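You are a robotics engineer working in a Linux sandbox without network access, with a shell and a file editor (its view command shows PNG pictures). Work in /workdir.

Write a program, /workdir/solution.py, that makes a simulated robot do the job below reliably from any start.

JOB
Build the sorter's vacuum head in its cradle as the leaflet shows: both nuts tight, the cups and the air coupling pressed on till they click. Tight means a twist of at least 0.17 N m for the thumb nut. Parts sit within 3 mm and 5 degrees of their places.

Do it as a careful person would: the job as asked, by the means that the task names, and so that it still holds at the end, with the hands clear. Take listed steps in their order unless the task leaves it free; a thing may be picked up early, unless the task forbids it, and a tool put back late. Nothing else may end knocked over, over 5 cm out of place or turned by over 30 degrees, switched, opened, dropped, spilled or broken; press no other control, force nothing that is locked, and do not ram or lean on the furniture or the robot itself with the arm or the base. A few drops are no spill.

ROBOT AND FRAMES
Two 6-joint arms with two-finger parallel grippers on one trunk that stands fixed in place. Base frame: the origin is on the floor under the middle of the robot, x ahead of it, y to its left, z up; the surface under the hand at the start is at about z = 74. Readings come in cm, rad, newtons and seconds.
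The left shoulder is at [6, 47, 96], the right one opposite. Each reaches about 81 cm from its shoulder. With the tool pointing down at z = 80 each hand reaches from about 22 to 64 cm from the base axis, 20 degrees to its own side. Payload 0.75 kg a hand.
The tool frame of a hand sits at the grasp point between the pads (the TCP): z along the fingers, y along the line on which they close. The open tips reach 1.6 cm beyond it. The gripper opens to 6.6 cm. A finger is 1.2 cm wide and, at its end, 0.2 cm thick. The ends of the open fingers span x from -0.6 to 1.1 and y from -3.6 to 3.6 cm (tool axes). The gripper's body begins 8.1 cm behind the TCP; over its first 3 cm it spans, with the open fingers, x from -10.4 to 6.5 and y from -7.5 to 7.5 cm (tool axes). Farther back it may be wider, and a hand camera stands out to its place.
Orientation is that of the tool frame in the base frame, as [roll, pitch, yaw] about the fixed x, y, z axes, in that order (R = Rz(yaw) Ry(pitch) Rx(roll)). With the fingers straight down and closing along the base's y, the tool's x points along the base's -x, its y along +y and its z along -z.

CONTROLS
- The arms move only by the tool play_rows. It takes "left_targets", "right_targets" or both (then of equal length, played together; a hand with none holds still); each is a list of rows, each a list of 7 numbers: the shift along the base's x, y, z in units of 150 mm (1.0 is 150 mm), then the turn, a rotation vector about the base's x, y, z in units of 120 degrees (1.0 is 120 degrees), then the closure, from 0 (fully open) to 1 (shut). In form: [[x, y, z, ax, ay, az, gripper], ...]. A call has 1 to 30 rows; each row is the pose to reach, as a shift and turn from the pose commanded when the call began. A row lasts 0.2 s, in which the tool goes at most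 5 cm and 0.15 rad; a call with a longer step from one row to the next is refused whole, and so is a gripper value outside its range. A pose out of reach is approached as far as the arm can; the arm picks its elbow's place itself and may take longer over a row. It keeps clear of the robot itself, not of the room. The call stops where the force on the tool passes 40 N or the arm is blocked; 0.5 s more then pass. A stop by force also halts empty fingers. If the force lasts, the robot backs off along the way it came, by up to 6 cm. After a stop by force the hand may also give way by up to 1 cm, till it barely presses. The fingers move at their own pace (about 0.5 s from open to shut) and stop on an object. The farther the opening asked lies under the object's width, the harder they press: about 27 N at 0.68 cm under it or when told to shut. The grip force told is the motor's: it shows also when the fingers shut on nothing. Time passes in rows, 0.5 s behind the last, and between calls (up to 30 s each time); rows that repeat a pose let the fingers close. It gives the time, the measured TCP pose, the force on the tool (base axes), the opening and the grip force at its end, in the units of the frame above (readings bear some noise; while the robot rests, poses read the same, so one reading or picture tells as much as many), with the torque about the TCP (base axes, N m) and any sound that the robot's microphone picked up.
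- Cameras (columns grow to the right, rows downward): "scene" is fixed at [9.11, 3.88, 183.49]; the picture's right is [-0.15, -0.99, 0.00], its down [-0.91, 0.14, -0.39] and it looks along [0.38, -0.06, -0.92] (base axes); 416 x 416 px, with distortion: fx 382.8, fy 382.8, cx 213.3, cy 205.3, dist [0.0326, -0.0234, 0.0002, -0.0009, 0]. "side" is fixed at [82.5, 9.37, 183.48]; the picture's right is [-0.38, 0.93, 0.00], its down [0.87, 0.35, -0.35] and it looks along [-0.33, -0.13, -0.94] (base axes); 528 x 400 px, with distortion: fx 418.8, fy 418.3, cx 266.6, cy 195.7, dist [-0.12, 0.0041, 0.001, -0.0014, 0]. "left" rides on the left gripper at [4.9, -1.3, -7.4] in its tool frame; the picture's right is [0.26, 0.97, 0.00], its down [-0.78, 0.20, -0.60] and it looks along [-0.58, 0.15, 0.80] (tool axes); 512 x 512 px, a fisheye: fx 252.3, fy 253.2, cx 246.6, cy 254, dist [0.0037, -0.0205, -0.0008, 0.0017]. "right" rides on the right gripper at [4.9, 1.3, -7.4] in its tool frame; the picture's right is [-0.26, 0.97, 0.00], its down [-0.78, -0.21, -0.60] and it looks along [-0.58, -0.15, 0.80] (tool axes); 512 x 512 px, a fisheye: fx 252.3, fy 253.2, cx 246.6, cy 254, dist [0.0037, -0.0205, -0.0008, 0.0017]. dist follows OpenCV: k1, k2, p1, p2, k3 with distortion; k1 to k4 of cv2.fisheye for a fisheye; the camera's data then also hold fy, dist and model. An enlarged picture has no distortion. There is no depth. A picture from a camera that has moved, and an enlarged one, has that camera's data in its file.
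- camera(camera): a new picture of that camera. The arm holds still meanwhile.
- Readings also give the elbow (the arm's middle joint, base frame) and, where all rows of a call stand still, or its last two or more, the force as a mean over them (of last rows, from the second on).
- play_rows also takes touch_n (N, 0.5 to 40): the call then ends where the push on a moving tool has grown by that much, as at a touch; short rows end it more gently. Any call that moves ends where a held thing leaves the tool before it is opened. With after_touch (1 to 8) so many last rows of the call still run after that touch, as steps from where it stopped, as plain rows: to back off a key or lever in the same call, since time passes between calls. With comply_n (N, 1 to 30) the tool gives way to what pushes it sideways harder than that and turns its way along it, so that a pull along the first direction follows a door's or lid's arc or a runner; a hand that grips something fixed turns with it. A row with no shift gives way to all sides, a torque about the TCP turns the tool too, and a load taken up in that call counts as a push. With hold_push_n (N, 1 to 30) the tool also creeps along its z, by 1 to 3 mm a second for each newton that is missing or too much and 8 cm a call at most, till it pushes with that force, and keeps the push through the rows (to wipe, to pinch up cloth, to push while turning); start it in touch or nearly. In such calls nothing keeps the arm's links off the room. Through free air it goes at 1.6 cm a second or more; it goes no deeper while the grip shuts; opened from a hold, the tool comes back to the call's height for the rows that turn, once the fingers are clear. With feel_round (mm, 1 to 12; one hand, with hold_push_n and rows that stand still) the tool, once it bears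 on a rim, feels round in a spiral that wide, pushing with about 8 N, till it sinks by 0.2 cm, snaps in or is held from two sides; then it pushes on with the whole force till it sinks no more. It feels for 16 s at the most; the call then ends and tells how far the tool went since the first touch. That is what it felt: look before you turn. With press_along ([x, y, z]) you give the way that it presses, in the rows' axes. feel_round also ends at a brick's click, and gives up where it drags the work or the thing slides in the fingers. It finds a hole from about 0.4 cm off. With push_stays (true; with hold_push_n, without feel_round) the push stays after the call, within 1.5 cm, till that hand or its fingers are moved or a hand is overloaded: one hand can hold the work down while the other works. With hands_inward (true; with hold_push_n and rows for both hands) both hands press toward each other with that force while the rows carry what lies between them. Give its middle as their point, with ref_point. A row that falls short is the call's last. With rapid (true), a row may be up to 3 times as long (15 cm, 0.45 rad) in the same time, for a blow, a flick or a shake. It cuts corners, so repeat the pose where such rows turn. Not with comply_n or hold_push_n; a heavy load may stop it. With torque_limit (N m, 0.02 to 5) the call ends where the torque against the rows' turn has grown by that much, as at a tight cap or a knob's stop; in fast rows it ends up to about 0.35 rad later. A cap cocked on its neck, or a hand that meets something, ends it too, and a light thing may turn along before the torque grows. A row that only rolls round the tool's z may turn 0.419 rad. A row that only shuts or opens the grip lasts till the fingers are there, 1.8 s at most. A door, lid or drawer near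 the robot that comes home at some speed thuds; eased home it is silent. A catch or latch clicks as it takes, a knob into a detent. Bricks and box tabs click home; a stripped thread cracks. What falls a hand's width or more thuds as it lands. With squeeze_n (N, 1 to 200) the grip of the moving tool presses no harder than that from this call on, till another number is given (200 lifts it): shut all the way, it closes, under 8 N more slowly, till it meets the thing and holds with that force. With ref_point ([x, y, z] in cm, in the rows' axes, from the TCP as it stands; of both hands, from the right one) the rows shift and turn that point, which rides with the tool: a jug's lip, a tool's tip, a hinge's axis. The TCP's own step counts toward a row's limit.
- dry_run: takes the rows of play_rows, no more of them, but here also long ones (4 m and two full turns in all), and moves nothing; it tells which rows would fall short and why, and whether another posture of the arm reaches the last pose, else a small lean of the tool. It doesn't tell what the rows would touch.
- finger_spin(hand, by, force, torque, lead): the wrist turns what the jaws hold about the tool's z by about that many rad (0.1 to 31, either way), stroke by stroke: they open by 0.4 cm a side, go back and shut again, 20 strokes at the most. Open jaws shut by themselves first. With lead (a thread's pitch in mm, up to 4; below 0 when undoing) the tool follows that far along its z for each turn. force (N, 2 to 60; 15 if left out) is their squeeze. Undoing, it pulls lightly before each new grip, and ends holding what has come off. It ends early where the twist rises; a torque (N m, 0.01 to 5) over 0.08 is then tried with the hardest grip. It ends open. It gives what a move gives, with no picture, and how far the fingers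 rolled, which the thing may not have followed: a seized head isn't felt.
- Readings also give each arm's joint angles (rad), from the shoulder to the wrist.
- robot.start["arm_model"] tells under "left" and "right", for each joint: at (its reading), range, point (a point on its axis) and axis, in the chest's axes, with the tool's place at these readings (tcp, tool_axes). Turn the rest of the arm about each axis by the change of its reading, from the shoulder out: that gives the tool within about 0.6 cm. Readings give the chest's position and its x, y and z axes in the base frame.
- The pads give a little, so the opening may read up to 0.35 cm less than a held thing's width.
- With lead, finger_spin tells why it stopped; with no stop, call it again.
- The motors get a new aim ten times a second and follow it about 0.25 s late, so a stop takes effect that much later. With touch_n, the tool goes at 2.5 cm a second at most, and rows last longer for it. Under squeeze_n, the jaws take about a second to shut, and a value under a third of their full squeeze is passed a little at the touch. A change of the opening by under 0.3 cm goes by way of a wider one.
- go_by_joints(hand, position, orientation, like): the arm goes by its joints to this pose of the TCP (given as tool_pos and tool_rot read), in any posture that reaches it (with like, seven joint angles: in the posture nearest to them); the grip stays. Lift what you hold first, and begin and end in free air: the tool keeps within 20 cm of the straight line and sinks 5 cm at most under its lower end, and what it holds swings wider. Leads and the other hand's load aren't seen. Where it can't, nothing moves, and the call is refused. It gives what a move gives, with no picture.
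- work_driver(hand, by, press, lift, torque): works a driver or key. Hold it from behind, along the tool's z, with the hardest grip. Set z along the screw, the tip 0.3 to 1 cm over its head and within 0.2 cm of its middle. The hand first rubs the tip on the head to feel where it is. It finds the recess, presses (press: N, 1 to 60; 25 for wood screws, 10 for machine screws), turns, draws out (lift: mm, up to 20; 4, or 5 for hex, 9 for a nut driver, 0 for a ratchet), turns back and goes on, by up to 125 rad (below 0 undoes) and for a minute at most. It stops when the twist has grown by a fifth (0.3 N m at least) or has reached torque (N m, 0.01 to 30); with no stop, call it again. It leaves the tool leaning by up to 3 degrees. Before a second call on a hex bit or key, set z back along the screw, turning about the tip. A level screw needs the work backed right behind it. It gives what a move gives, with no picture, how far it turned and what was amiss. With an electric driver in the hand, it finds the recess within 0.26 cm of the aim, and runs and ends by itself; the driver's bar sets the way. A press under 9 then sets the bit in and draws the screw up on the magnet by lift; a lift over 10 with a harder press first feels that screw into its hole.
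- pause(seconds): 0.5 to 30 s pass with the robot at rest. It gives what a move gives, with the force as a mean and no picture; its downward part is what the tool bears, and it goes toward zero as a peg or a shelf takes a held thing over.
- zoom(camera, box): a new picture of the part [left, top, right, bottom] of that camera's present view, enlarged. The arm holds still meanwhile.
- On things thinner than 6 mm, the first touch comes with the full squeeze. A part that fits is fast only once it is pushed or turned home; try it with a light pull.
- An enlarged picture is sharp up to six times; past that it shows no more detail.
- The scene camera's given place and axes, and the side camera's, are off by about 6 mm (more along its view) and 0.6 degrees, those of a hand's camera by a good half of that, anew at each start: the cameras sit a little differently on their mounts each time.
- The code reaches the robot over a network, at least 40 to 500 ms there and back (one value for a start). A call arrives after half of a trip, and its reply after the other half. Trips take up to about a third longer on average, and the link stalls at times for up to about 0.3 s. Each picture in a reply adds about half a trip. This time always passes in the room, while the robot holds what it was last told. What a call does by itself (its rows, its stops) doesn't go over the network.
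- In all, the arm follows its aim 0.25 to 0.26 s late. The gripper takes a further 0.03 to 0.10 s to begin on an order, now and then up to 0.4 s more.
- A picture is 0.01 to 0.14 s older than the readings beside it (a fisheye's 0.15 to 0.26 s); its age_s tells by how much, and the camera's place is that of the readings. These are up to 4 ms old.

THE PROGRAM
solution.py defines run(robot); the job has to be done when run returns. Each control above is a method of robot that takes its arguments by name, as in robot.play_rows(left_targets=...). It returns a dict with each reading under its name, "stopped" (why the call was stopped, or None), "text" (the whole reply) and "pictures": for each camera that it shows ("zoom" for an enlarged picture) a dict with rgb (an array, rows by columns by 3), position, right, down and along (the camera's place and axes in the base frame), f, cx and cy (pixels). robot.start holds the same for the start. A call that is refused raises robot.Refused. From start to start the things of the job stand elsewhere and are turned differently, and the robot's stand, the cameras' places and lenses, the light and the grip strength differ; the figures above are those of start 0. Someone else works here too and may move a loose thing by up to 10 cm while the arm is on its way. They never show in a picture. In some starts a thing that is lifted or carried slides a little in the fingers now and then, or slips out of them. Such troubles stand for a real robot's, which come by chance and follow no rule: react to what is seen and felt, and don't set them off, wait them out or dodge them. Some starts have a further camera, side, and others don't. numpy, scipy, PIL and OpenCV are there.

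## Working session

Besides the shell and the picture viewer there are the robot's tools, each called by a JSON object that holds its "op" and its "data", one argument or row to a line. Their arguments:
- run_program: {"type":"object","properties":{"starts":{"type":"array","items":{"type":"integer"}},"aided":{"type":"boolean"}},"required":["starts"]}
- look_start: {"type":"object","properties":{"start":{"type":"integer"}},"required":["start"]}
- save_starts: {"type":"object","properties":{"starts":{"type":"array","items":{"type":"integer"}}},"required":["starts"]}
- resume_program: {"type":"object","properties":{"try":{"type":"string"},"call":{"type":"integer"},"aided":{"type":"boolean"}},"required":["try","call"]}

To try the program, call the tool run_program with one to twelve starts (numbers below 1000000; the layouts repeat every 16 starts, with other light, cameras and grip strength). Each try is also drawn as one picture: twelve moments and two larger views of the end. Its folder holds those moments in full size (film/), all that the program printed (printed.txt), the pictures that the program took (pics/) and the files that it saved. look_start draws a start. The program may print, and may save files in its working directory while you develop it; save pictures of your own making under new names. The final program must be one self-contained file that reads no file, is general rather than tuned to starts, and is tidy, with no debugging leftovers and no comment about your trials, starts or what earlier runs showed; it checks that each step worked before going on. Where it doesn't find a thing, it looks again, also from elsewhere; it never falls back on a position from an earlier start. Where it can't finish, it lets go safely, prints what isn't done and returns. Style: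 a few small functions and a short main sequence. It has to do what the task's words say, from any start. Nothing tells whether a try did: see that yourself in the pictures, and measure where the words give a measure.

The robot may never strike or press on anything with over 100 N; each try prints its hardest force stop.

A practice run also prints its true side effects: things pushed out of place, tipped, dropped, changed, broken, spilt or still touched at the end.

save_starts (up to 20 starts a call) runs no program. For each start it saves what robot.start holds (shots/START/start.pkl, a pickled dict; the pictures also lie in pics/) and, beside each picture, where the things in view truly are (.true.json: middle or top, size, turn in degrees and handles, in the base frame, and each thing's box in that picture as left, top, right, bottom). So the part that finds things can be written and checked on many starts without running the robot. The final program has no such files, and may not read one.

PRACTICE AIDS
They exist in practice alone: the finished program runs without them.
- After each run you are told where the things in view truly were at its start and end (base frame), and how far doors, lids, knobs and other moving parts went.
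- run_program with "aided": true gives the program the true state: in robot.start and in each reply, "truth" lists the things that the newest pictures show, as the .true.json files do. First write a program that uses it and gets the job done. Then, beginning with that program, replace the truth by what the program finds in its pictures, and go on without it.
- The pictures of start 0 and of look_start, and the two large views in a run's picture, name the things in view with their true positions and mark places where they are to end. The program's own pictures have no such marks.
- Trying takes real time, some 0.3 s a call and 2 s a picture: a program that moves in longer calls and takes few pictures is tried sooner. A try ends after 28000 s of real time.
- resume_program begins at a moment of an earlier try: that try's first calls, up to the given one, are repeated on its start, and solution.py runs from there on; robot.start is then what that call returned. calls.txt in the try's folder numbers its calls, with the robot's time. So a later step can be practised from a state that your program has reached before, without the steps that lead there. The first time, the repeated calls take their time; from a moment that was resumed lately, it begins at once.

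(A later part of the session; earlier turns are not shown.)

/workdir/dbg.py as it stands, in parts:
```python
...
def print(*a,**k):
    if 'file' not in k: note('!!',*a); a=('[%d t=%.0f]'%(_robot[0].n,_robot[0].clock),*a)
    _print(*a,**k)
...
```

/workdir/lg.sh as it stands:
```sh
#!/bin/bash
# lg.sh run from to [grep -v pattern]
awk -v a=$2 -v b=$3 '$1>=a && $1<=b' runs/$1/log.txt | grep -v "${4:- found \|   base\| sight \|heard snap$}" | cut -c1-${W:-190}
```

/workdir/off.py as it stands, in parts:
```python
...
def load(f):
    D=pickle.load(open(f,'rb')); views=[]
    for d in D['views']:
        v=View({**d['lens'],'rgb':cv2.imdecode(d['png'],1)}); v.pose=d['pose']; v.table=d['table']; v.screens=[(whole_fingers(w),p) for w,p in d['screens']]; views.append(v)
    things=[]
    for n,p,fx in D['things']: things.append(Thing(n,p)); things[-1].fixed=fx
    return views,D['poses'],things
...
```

```bash
cd /workdir; W=200 ./lg.sh 036_start21 44 120 " found [^b]\|   base\| sight "; echo; W=220 ./lg.sh 036_start24 470 790  " found [^c]\|   base\| sight \|heard snap$"
```

```text
  47   86 furnish leaflet [75.63 -0.87 74.  ] 0.79
  47   86 found block [43.   29.25 74.  ] 0.78 up 1.0 yaw 60
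  47   86 furnish rack [ 63.6 -31.7  74. ] 0.75
  47   86 == done setup real 138
  47   86 route block [43.   29.25 74.  ] left tilt 40 [-45.  39. 102.  45.  61.  44.] -> [57.12  0.41 75.35] [ -33.   67.   39.  -39.   51. -103.] True 4.4
  50  111 inspect block [0.11 0.05 0.00 | 0.1 0.1 1.1] 1.00^
  54  118 down l [0.24 -0.19 0.14 | -0.6 -0.4 -0.1] F [-1 -1  3] w 4.99 
  55  120 shut l [0.24 -0.15 0.09 | -0.4 -0.5 0.0] F [-2  3  4] w 3.58 
  59  133 !! the left arm did not get there: stopped in row 16 (left hand): the held thing left the tool; the commanded pose is now the measured one; trying again
  67  154 seated block 0.39 [0.00 0.23 0.11 | -0.1 0.1 0.0]
  87  168 found block [36.   22.25 74.  ] 0.68 up 1.0 yaw -141
  87  168 route block [36.   22.25 74.  ] left tilt 40 [-21.  41.  97. -37.  69. -38.] -> [57.12  0.41 75.35] [ -33.   67.   39.  -39.   51. -103.] True 4.4
  89  190 inspect block [-0.10 -0.17 -0.09 | 0.0 -0.4 -0.3] 0.47^ 0.46^ 0.44^
  89  190 !! the block is not where it was; trying again
  94  208 seated block 0.40 [0.03 0.18 0.14 | -0.0 0.1 0.0]
 114  222 found block [36.   22.25 74.  ] 0.68 up 1.0 yaw -141
 114  222 route block [36.   22.25 74.  ] left tilt 40 [-21.  41.  97. -37.  69. -38.] -> [57.12  0.41 75.35] [ -33.   67.   39.  -39.   51. -103.] True 4.4
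 116  244 inspect block [-0.08 -0.17 -0.11 | -0.0 -0.3 -0.3] 0.49^ 0.48^ 0.40^
 116  244 !! the block is not where it was; trying again

 472  955 firm [0.29 0.31 0.37 0.37 0.43 0.45 0.5 ]
 479  961 seated nut 0.73 [-0.04 0.02 -0.09 | -0.6 0.3 -0.0]
 479  961 == done nut real 1885
 479  961 route cup [ 40.3 -10.   74. ] left tilt 30 [-59.  59.  54.  -1.  36.   2.] -> [57.13  6.8  80.51] [-38.  49.  61.  -2.  40.   3.] True 2.0
 483  973 inspect cup [0.29 -0.32 -0.13 | -0.1 -0.4 0.0] 1.00^ 0.94^ 0.32L 0.32L 0.31L
 487  980 down l [-0.12 0.06 -0.25 | 0.1 0.1 0.0] F [-1  2  3] w 4.36 
 488  981 shut l [-0.15 0.15 -0.46 | 0.4 0.3 0.0] F [-5 10  3] w 2.44 
 494  994 line_up 0.86 [-0.45 -0.05 -0.32 | 0.2 0.6 0.0]
 496  998 near l [-0.12 0.18 -0.08 | 0.0 -0.2 -0.0] F [-11   0   1] w 2.44 
 498 1006 pressed l [0.44 0.01 -0.43 | -0.1 -2.7 -0.0] F [-5  0  0] w 2.44 went: [0.02, -0.17, -1.36] / stopped in row 3 (left): SANK
 507 1025 put l [-0.15 0.18 -0.12 | 0.2 0.2 -0.4] F [-4  7  8] w 2.42 
 511 1030 !! the left arm did not get there: stopped in row 3 (left hand): the force on the tool passed its limit at 40 N (the readings are from after the stop); the commanded pose is now the measured one; trying again
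 518 1049 seated cup 0.08 [-0.01 0.04 1.56 | -0.9 -0.8 -0.0]
 539 1063 found cup [48.8 -9.1 74. ] 0.94 up 1.0 yaw 0
 539 1063 found cup [38.8  0.3 74. ] 0.93 up 1.0 yaw 0
 539 1063 found cup [ 70.8 -14.7  74. ] 0.93 up 1.0 yaw 0
 539 1063 found cup [ 43.4 -46.4  74. ] 0.91 up 1.0 yaw 0
 539 1063 route cup [38.8  0.3 74. ] left tilt 25 [-56.  44.  85.   5.  27. -10.] -> [57.13  6.8  80.51] [-38.  53.  53.  -1.  50.   3.] True 2.0
 542 1082 inspect cup [0.14 -0.22 -0.10 | 0.1 -0.4 0.0] 1.02^ 0.97^ 0.21L 0.21L 0.21L
 546 1088 down l [-0.20 -0.01 -0.06 | 0.2 0.2 -0.4] F [-1  2  3] w 4.29 
 547 1090 shut l [-0.15 -0.04 -0.06 | 0.1 0.1 -0.4] F [-1  2  1] w 2.55 
 553 1102 line_up 0.81 [-0.01 -0.13 -0.17 | -1.0 -0.3 0.0]
 555 1106 near l [0.23 -0.10 0.10 | 0.5 -0.5 -0.2] F [-12   0   1] w 2.55 
 557 1115 pressed l [1.33 -0.11 -0.19 | 0.7 -3.1 -0.3] F [-2  0 -1] w 2.46 went: [0.58, -0.35, -1.29] / stopped in row 3 (left): SANK
 561 1118 line_up 0.76 [-1.44 0.04 1.01 | 1.5 38.5 0.2]
 564 1122 line_up 0.70 [0.03 0.08 0.05 | -0.1 -1.1 -0.0]
 566 1126 near l [-0.13 0.12 -0.00 | 1.4 18.3 0.0] F [-9  0  3] w 2.46 
 568 1130 pressed l [0.63 0.00 0.26 | 1.2 16.2 0.1] F [-4  0  0] w 2.46 
 572 1132 line_up 0.81 [-0.48 -0.10 0.03 | -0.3 8.2 0.0]
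 575 1136 line_up 0.72 [0.05 0.03 0.04 | 0.0 -0.0 -0.0]
 577 1140 near l [-0.17 -0.01 0.06 | 1.3 24.0 0.2] F [-8  1  2] w 2.46 
 579 1159 pressed l [0.62 -0.11 0.02 | 1.2 20.2 0.9] F [ 7  0 -1] w 2.44 went: [0.25, -0.27, -0.68]
 583 1162 line_up 0.78 [-1.16 -0.00 0.44 | 0.2 25.6 0.1]
 586 1165 line_up 0.87 [0.05 0.04 0.06 | -0.3 0.5 0.0]
 588 1169 near l [0.01 -0.06 0.02 | 1.6 46.2 1.0] F [-8  0  3] w 2.44 
 590 1173 pressed l [0.69 -0.05 -0.51 | 1.4 44.2 1.2] F [ 0  0 -1] w 2.44 
 594 1176 line_up 0.78 [-1.45 -0.02 0.48 | 1.1 31.2 -0.0]
 597 1180 line_up 0.77 [0.03 0.01 0.02 | 0.3 -0.7 0.0]
 599 1187 near l [0.09 0.24 0.33 | 2.9 74.4 0.7] F [-9  0  5] w 2.42 
 601 1208 pressed l [0.12 0.32 -0.82 | 4.3 73.8 1.4] F [2 0 0] w 2.38 left hand out of reach, approached as far as the arm can: row 3 (row 3: the arm can't take that pose from this posture; short by 0.0 cm and 0.0 rad) /
 605 1212 line_up 0.63 [-1.80 0.13 1.11 | 1.8 45.1 -0.8]
 608 1216 line_up 0.67 [-0.00 -0.06 -0.11 | 0.9 1.9 0.0]
 610 1222 near l [0.26 0.47 0.57 | 6.6 120.6 -0.2] F [-4  0  7] w 2.38 
 612 1224 pressed l [0.27 0.54 1.86 | 6.6 120.6 -0.1] F [ 3  2 -3] w 2.38 left hand out of reach, approached as far as the arm can: row 1 (row 1: the arm can't take that pose from this posture; short by 0.1 cm and 0.0 ra
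 618 1237 !! the left arm did not get there: out of reach; trying again
 628 1261 seated cup 0.07 [-0.28 -0.17 1.18 | -0.9 -1.1 -0.0]
 649 1275 found cup [48.8 -9.1 74. ] 0.94 up 1.0 yaw 0
 649 1275 found cup [ 70.7 -14.7  74. ] 0.92 up 1.0 yaw 0
 649 1275 found cup [ 43.4 -46.4  74. ] 0.91 up 1.0 yaw 0
 649 1275 found cup [65.13  2.87 74.9 ] 0.73 up 0.2 yaw -45
 649 1275 route cup [48.8 -9.1 74. ] left tilt 40 [-53.  64.  48.   5.  28.  -7.] -> [57.13  6.8  80.51] [-35.  46.  72. -23.  25.  33.] True 2.4
 652 1294 inspect cup [0.28 -0.31 -0.09 | -0.0 -0.4 0.0] 1.02^ 0.96^ 0.38L 0.36L 0.35L
 656 1301 down l [-0.19 -0.05 -0.23 | -0.1 0.3 0.0] F [-7  9  3] w 4.29 
 657 1302 shut l [-0.07 -0.19 -0.17 | -0.6 0.0 -0.1] F [ 1 -2  1] w 2.51 
 663 1315 line_up 0.71 [0.07 -0.10 0.04 | -1.1 0.5 -0.0]
 665 1319 near l [-0.02 0.05 0.06 | 0.0 -0.1 0.4] F [-9  0  0] w 2.51 
 667 1324 pressed l [0.66 -0.14 -0.15 | -0.7 -2.3 1.1] F [-1  0 -1] w 2.49 went: [0.13, -0.25, -1.18] / heard: snap / stopped in row 3 (left): SANK
 673 1329 seated cup 0.83 [0.03 -0.01 0.03 | -0.1 -0.0 0.0]
 673 1329 == done cup real 2624
 673 1329 route cup [ 43.4 -46.4  74. ] right tilt 40 [ 17.  41.  98. -33.  71. 146.] -> [57.11  2.2  80.52] [ 43.  59.  46.   8.  36. -12.] True 2.6
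 678 1346 inspect cup [-0.12 0.28 -0.00 | -0.0 -0.0 -0.0] 0.06^ 0.06^ 0.06^
 678 1346 !! the cup is not where it was; trying again
 681 1355 !! the right arm did not get there: out of reach
 686 1369 seated cup 0.10 [-0.07 -0.10 -0.18 | -0.0 -0.5 0.0]
 706 1382 found cup [ 70.8 -14.7  74. ] 0.93 up 1.0 yaw 0
 706 1382 found cup [ 48.7 -45.1  74. ] 0.92 up 1.0 yaw 0
 706 1382 found cup [65.33  3.07 74.9 ] 0.73 up 0.2 yaw -45
 706 1382 route cup [ 48.7 -45.1  74. ] right tilt 40 [  -9.   53.   73.   25.   87. -148.] -> [57.11  2.2  80.52] [ 43.  59.  46.   8.  36. -12.] True 2.6
 709 1399 inspect cup [0.31 -0.29 -0.08 | -0.2 -0.1 0.0] 0.93^ 0.93^ 0.93^ 0.87^ 0.87^
 713 1406 down r [-0.10 -0.04 -0.19 | -0.1 0.3 0.0] F [-6  0  3] w 4.36 
 714 1408 shut r [-0.09 -0.07 -0.22 | -0.2 0.1 0.1] F [-5  0  3] w 2.49 
 719 1420 line_up 0.77 [-0.15 0.13 0.08 | 1.1 1.2 0.0]
 721 1425 near r [-0.18 0.09 -0.18 | -0.3 -0.0 -0.2] F [-11   0   1] w 2.49 
 723 1429 pressed r [0.37 0.08 0.03 | 0.0 -1.4 -0.5] F [ 6  0 -1] w 2.49 went: [0.32, 0.33, -0.11] / heard: snap / stopped in row 3 (right): SANK
 729 1435 seated cup 0.87 [-0.02 0.00 -0.01 | 0.0 -0.0 0.0]
 729 1435 == done cup real 2801
 729 1435 route cup [ 70.8 -14.7  74. ] right tilt 45 [ 26.  67.  45.   8.  23. -10.] -> [57.1  -2.4  80.52] [ 36.  51.  64.  38.  27. -52.] True 3.1
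 732 1447 inspect cup [-0.25 -0.22 -0.02 | 0.1 -0.4 -0.0] 1.05^ 0.98^ 0.32L 0.31L 0.31L
 736 1454 down r [0.22 -0.04 0.46 | 0.4 -0.7 -0.4] F [-7 -2  3] w 4.29 
 737 1455 shut r [0.13 -0.01 0.16 | 0.2 -0.4 -0.3] F [ 0 -1  2] w 2.64 
 742 1466 line_up 0.80 [-0.14 0.01 -0.03 | -1.3 0.1 -0.0]
 744 1471 near r [0.04 0.03 0.04 | 0.0 -0.2 0.1] F [-8  1  3] w 2.64 
 746 1475 pressed r [0.61 0.06 -0.13 | 0.5 -2.0 -0.8] F [-9  1  1] w 2.55 went: [0.21, 0.25, -0.2] / heard: snap / stopped in row 3 (right): SANK
 752 1481 seated cup 0.83 [-0.02 -0.01 0.01 | -0.4 0.5 0.0]
 752 1481 == done cup real 2880
 752 1481 !! no way to take the cup to its place; trying again
 760 1513 seated cup 0.12 [0.11 -0.13 -0.21 | 1.9 0.0 0.0]
 781 1527 found cup [65.33  3.07 74.9 ] 0.73 up 0.2 yaw -45
 781 1527 !! no way to take the cup to its place; trying again
 786 1551 seated cup 0.11 [0.02 -0.07 -0.26 | 1.6 0.5 0.0]
```

View /workdir/runs/036_start21/film.png

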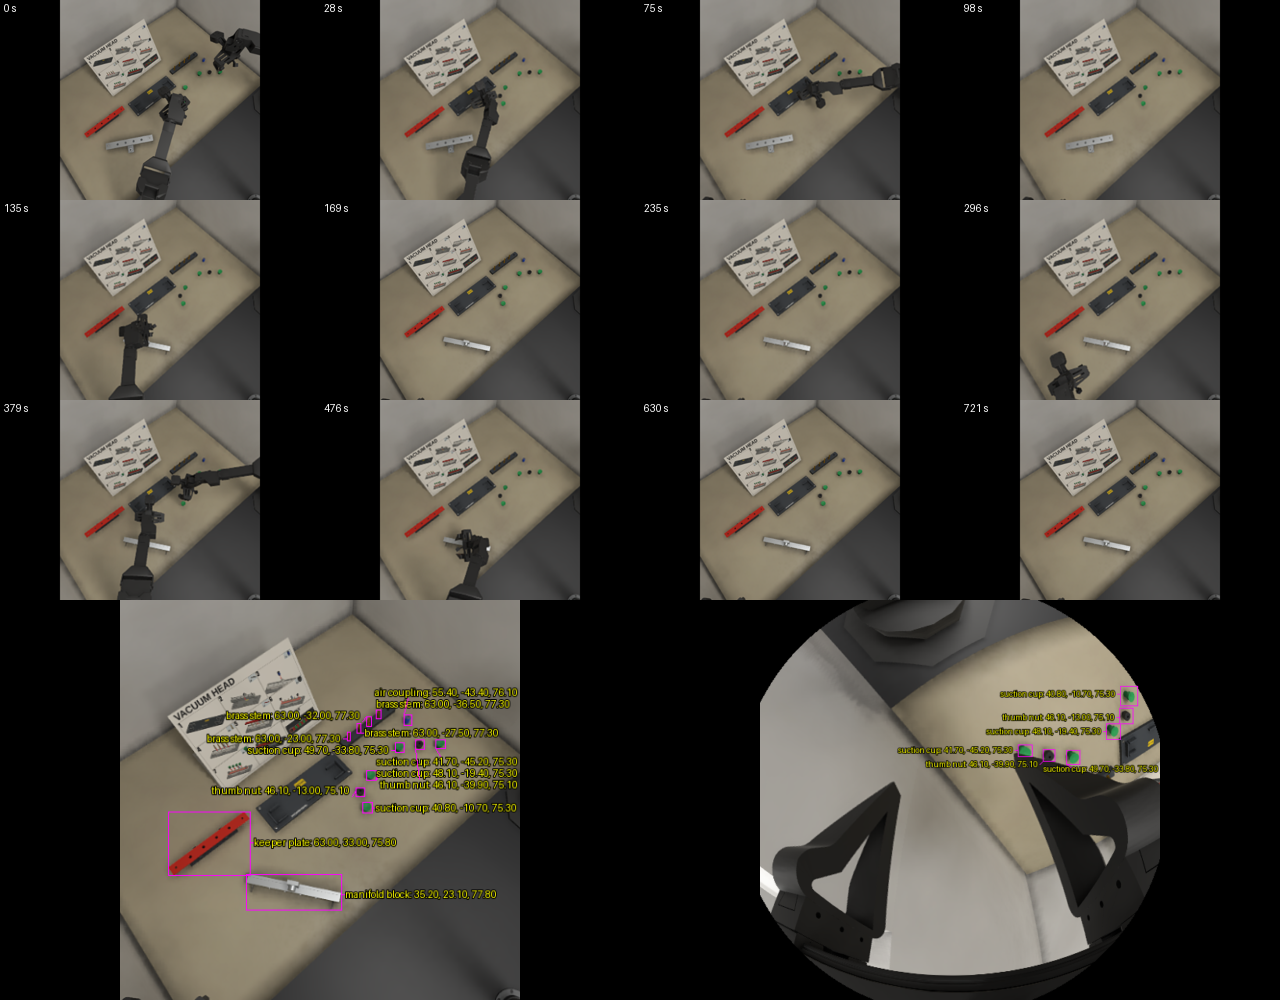

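```bash
cd /workdir; cat cl.py; python cl.py 036_start24 494 513 | cut -c1-260; python cl.py 036_start24 612 620 | cut -c1-260;  python cl.py 036_start24 678 682 | cut -c1-260; python cl.py 036_start21 55 61 | cut -c1-260
```

```text
import pickle,sys,numpy as np
np.set_printoptions(precision=2,suppress=True,linewidth=200)
L=pickle.load(open('runs/%s/calls.pkl'%sys.argv[1],'rb')); a,b=int(sys.argv[2]),int(sys.argv[3])
for n,k,kw,out in L:
    if a<=n<=b and k in('play_rows','go_by_joints'):
        h=kw.get('hand') or ('left' if 'left_targets' in kw else 'right'); R=kw.get(h+'_targets',[])
        print(n,k[:2],h[0],len(R),np.array(R[-1])*[15,15,15,120,120,120,1] if R else '',{x:y for x,y in kw.items() if x in('squeeze_n','hold_push_n','feel_round','torque_limit')} or '',np.delete(np.degrees(out[h+'_joint angles']).round(1),2),out[h+'_tool_pos'],np.round(out[h+'_wrist_force']),out[h+'_width'],(out['stopped'] or '')[:70])
495 pl l 3 [ 0.67 -1.54 -0.82 -1.15 -0.93 -0.03  1.  ]  [37.3 46.3 61.7  2.  42.9 -5. ] [56.65, 7.8, 85.67] [-8.  7.  1.] 2.44 
496 pl l 3 [ 0.31 -0.68 -1.2   0.21 -0.71 -0.42  1.  ]  [37.6 48.4 60.5  1.8 41.4 -5.2] [56.99, 7.22, 84.38] [-8.  7.  1.] 2.44 
497 pl l 3 [-0.24  0.29 -0.54  0.39  0.71  0.05  1.  ] {'hold_push_n': 14, 'feel_round': 3} [37.7 49.7 62.6  2.2 35.6 -5.5] [57.25, 6.82, 82.59] [-4.  4.  4.] 2.44 stopped in row 3 (left hand): it sank and bears again, or is held from
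498 go l 0   [37.7 49.7 62.6  2.2 35.7 -5.5] [57.23, 6.81, 82.62] [-4.  3.  0.] 2.44 
499 pl l 3 [ 0.15 -0.11  4.08 -0.8  -0.94  0.11  1.  ]  [37.7 49.2 62.3  2.  38.1 -5.5] [56.87, 7.13, 82.89] [ 11. -10. -13.] 2.42 
500 pl l 3 [-0.95  2.15  1.53  2.26  2.72 -0.07  1.  ]  [37.6 48.2 63.1  2.5 39.9 -6.2] [56.33, 7.62, 83.14] [-2.  1.  1.] 2.42 stopped in row 3 (left hand): the force on the tool passed its limit a
501 go l 0   [37.6 48.2 63.1  2.4 39.8 -6.2] [56.38, 7.61, 83.17] [ 4. -3. -2.] 2.42 
502 pl r 25 [-22.49 -47.09  15.04  -4.44  15.41 -62.49   0.  ]  [-15.  -38.3 121.   -1.1  91.2   2. ] [23.26, -52.02, 107.21] [ 4. -1.  2.] 6.56 
503 pl r 1 [-1.13 -0.18 -0.21  0.11  0.39 -1.61  0.  ]  [-16.3 -40.4 122.5  -1.1  92.2   2.3] [22.03, -52.08, 106.98] [ 4. -1.  2.] 6.56 
504 pl l 3 [ 0.15 -0.06  4.41 -0.65 -1.03  0.07  1.  ]  [37.5 45.7 61.8  2.5 43.4 -6.5] [56.35, 7.59, 86.18] [ 0. -1. -4.] 2.42 
505 pl l 12 [-18.16  -7.53  -7.28   0.57   1.8   10.31   1.  ]  [ 60.2  38.6  85.3 -27.2  32.8  48.1] [38.6, 0.14, 81.68] [-2.  3.  2.] 2.42 
506 pl l 3 [-0.24  0.38 -4.37  0.68  0.44 -0.04  1.  ]  [ 60.1  43.   86.  -31.   28.6  52.3] [38.44, 0.42, 77.51] [ 0. -1.  2.] 2.42 
507 pl l 3 [ 0.16 -0.   -1.28  0.22 -0.03  0.57  1.  ]  [ 60.1  44.7  85.9 -32.5  27.9  54.1] [38.45, 0.6, 76.21] [-4.  7.  8.] 2.42 
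508 go l 0   [ 60.1  44.7  85.8 -32.2  27.9  53.7] [38.46, 0.58, 76.21] [ 0.  2. -1.] 2.42 
509 pl l 1 [ 0.   -0.    0.    0.    0.    0.    0.44]  [ 60.1  44.7  85.8 -32.5  28.   54.1] [38.53, 0.59, 76.23] [-1.  0. -1.] 3.72 
510 pl l 4 [-0.    0.    5.89 -0.6  -0.28  0.11  0.44]  [ 60.1  38.9  85.8 -27.   33.4  48.2] [38.39, 0.67, 81.04] [ 1. -1. -6.] 3.72 
511 pl l 1 [ 0.  0.  0. -0.  0.  0.  0.]  [ 60.1  38.7  85.7 -27.   33.4  47.8] [38.4, 0.64, 81.2] [ 1. -4. -4.] 6.6 
512 pl l 25 [-8.39 50.35 22.49  7.7  21.46 42.74  0.  ]  [ -3.7 -26.  116.5  -5.1  81.7   7.1] [30.79, 50.4, 105.64] [6. 0. 3.] 6.6 
513 pl l 4 [-8.72  1.69  0.64 -4.31  3.11  5.09  0.  ]  [-16.8 -40.3 123.3  -0.6  92.1  -1.4] [21.87, 52.02, 106.49] [4. 1. 2.] 6.6 
612 go l 0   [ 37.8  50.8  76.2  44.4  -0.9 -48.5] [59.12, 6.07, 80.42] [ 4.  0. -3.] 2.38 
613 pl l 2 [-0.05 -0.06  1.27 -0.11  0.23 -0.1   1.  ]  [ 37.7  50.3  76.8  47.7  -0.7 -51.8] [58.99, 6.2, 80.63] [ 6. -3. -8.] 2.38 
614 pl l 3 [-1.18  1.09  2.11 -0.9  -0.01 -1.15  1.  ]  [ 37.4  45.1  81.4  52.9   0.6 -57.3] [57.95, 7.05, 83.07] [ 6. -3. -7.] 2.38 
615 pl r 25 [-22.49 -47.09  15.04  -4.44  15.41 -62.49   0.  ]  [-15.1 -38.3 120.2  -1.3  92.    1.8] [23.18, -52.12, 107.59] [ 2. -0.  2.] 6.56 
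616 pl r 1 [-1.13 -0.18 -0.21  0.11  0.39 -1.61  0.  ]  [-16.5 -39.8 121.4  -1.3  92.8   2.2] [22.21, -52.26, 107.36] [3. 0. 2.] 6.56 
617 pl l 3 [-0.17  0.35  2.66  0.95  0.75  0.41  1.  ]  [ 37.2  44.4  82.1  56.9   0.8 -61.4] [57.88, 7.26, 83.42] [ 6. -4. -7.] 2.38 
618 go l 0   [ 37.2  44.4  82.1  59.5   1.  -64. ] [57.86, 7.28, 83.42] [ 2.  0. -2.] 2.38 
619 pl l 1 [ 0.04 -0.07  0.15 -0.06 -0.19  0.04  0.49] {'squeeze_n': 200} [ 37.2  44.4  82.1  59.5   1.  -64.1] [57.87, 7.28, 83.44] [ 0.  1. -1.] 3.39 
620 pl l 3 [ 0.18  0.09  5.4  -0.34 -1.    0.4   0.49]  [37.1 39.6 81.7 -0.1  5.8 -3.4] [58.03, 7.6, 87.7] [ 0. -0. -5.] 3.39 
679 pl r 25 [-24.53  -5.44  38.34   3.75  -0.4   86.84   0.  ]  [-17.  -55.6 106.1  -1.8  92.5   7.3] [19.02, -51.64, 120.98] [ 1. -0. -4.] 6.56 
680 pl r 8 [  2.75  -0.69 -13.89   7.76  31.46   5.69   0.  ]  [-20.1 -56.9 105.5   0.2  93.    2.1] [18.25, -51.4, 121.56] [ 2. -1. -2.] 6.56 
681 go r 0   [-20.3 -57.2 105.5   0.4  93.1   2.1] [18.09, -51.35, 121.61] [ 1. -0. -3.] 6.56 
682 pl r 8 [  4.06  -0.86 -15.41   9.18  32.21   3.36   0.  ]  [-16.6 -40.4 123.3  -1.1  91.3   2. ] [22.06, -52.2, 106.52] [ 0. -1.  3.] 6.56 
55 pl l 1 [-0.  0.  0. -0.  0. -0.  1.]  [ 45.6  39.5 100.9 -45.   60.6 -38.8] [42.51, 27.33, 76.89] [-2.  3.  4.] 3.58 
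56 pl l 5 [-0.32  0.32  6.7  -0.02 -0.1   0.29  1.  ]  [ 45.5  31.8 102.  -41.9  66.1 -44.5] [42.01, 27.8, 82.2] [ 5. -4. -9.] 3.58 
57 pl l 25 [ -8.69  -1.64   5.86 -41.08 -18.09  93.4    1.  ]  [ 39.6   7.1 115.4  -4.7  60.3  27. ] [33.07, 26.42, 89.03] [-4.  4. -4.] 3.58 
58 pl l 25 [ 16.86 -19.07  -0.26 -31.53  31.62 105.26   1.  ]  [ 35.1  16.1 102.4  23.1  55.8  80.5] [37.44, 16.94, 90.17] [ 6. -3. -1.] 0.0 stopped in row 16 (left hand): the held thing left the tool; the comma
59 go l 0   [ 35.3  16.1 102.4  22.4  56.3  80.5] [37.32, 17.12, 90.09] [-0. -0. -4.] 0.0 
60 pl l 1 [ 0.13 -0.01 -0.45 -0.18  0.47  0.85  0.85] {'squeeze_n': 200} [ 35.2  16.  102.4  23.1  55.9  80.4] [37.37, 16.9, 90.18] [ 1. -1.  0.] 1.01 
61 pl l 3 [ 0.05 -0.    4.74 -0.43 -0.75 -0.01  0.85]  [35.2 12.9 98.5 21.3 62.4 83.5] [37.47, 16.94, 94.22] [ 1. -1. -4.] 1.01 
```

```bash
cd /workdir; cat > k16.py <<'EOF'
import pickle,glob,re,numpy as np
for d in sorted(glob.glob('runs/03[046]_start*'),key=lambda d:int(d.split('start')[1])):
    L=pickle.load(open(d+'/calls.pkl','rb')); g=[o['left_grip_force'] for n,k,kw,o in L if o.get('left_grip_force',0)>5][:3]
    cur=None; out=[]; mx=[]
    for l in open(d+'/log.txt'):
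        w=l.split()
        if len(w)<4: continue
        if w[2]=='route': cur=w[3]; first=True
        if w[2]=='line_up':
            v=[float(x) for x in re.search(r'\[(.*?)\]',l).group(1).replace('|','').split()]
            if cur=='block': out.append('%.2f,%.2f,%.0f°'%(v[0],v[2],v[4]))
            elif first and (abs(v[2])>0.4 or abs(v[4])>4 or abs(v[0])>0.55): mx.append('%s %.2f,%.2f,%.0f°'%(cur,v[0],v[2],v[4]))
            first=False
    print(d[5:],g,'SLIP' if 'left the tool' in open(d+'/log.txt').read() else '',out,mx)
EOF
python k16.py
```

```text
030_start0 [27.2, 26.8, 27.0]  ['0.11,0.03,-0°'] []
030_start1 [22.9, 18.4, 17.9] SLIP ['0.03,-0.06,-0°'] ['cup 0.31,-0.03,-5°']
030_start2 [26.1, 25.9, 25.9] SLIP ['-0.06,-0.04,0°'] []
030_start3 [22.0, 22.0, 21.8]  ['0.03,-0.09,1°'] ['keeper 0.20,-0.50,4°']
030_start4 [33.0, 32.6, 33.2]  ['0.05,-0.01,-0°'] []
030_start5 [32.6, 32.7, 32.2]  ['0.29,-0.26,1°'] ['cup 0.18,-0.45,-1°']
030_start6 [33.1, 32.7, 33.1]  ['0.26,-0.07,0°'] []
030_start7 [31.6, 32.2, 32.5]  ['0.16,-0.47,0°'] []
034_start8 [33.4, 33.4, 33.2]  ['-0.11,-0.01,-0°'] []
034_start9 [33.1, 33.0, 32.9]  ['0.02,-0.11,0°'] ['stem 0.03,-0.55,1°']
034_start10 [27.3, 27.4, 27.1]  ['-0.11,-0.22,-0°'] ['stem 0.59,-0.15,2°']
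034_start11 [32.6, 33.5, 33.2]  ['0.08,-0.03,0°'] []
034_start12 [25.7, 26.2, 26.5]  ['-0.23,-0.94,4°', '-0.03,-0.05,-0°'] ['stem 0.70,-0.31,-5°']
034_start13 [32.9, 24.8, 24.3] SLIP ['0.24,-0.40,-1°'] ['stem 0.40,-0.43,0°']
034_start14 [33.1, 33.2, 33.1]  ['-0.04,-0.07,0°'] []
034_start15 [27.1, 27.0, 26.4]  ['0.28,-0.54,1°', '-0.07,-0.28,-0°'] ['stem 0.01,-0.44,-1°']
036_start16 [33.0, 32.6, 32.7]  ['0.05,0.03,0°'] ['nut -0.26,-0.49,0°']
036_start17 [33.1, 33.2, 33.3]  ['0.12,0.05,0°'] ['coupling -0.05,-0.74,-3°']
036_start18 [21.0, 21.2, 21.1]  ['-0.17,-0.12,0°'] ['stem 0.01,-0.62,1°', 'cup -0.25,-0.49,1°']
036_start19 [33.3, 32.6, 32.9]  ['-0.10,-0.10,-0°'] []
036_start20 [33.0, 33.2, 33.2]  ['-0.00,-0.16,0°'] []
036_start21 [33.6, 33.4, 32.9] SLIP [] []
036_start22 [32.8, 33.1, 33.4]  ['0.05,-0.36,0°'] ['keeper 0.18,-0.81,6°']
036_start23 [33.1, 33.0, 32.9]  ['-0.03,-0.10,0°'] []
036_start24 [23.0, 23.2, 22.8]  ['-0.09,-0.04,0°'] []
036_start25 [24.8, 24.7, 24.5]  ['0.06,-0.11,0°'] []
036_start26 [32.9, 32.7, 32.3]  ['-0.13,-0.09,-0°'] ['stem 0.11,-0.05,4°']
036_start28 [32.8, 32.7, 32.9]  ['0.12,0.14,-0°'] ['stem 0.13,-0.55,-2°', 'nut -0.07,-0.42,-1°']
```

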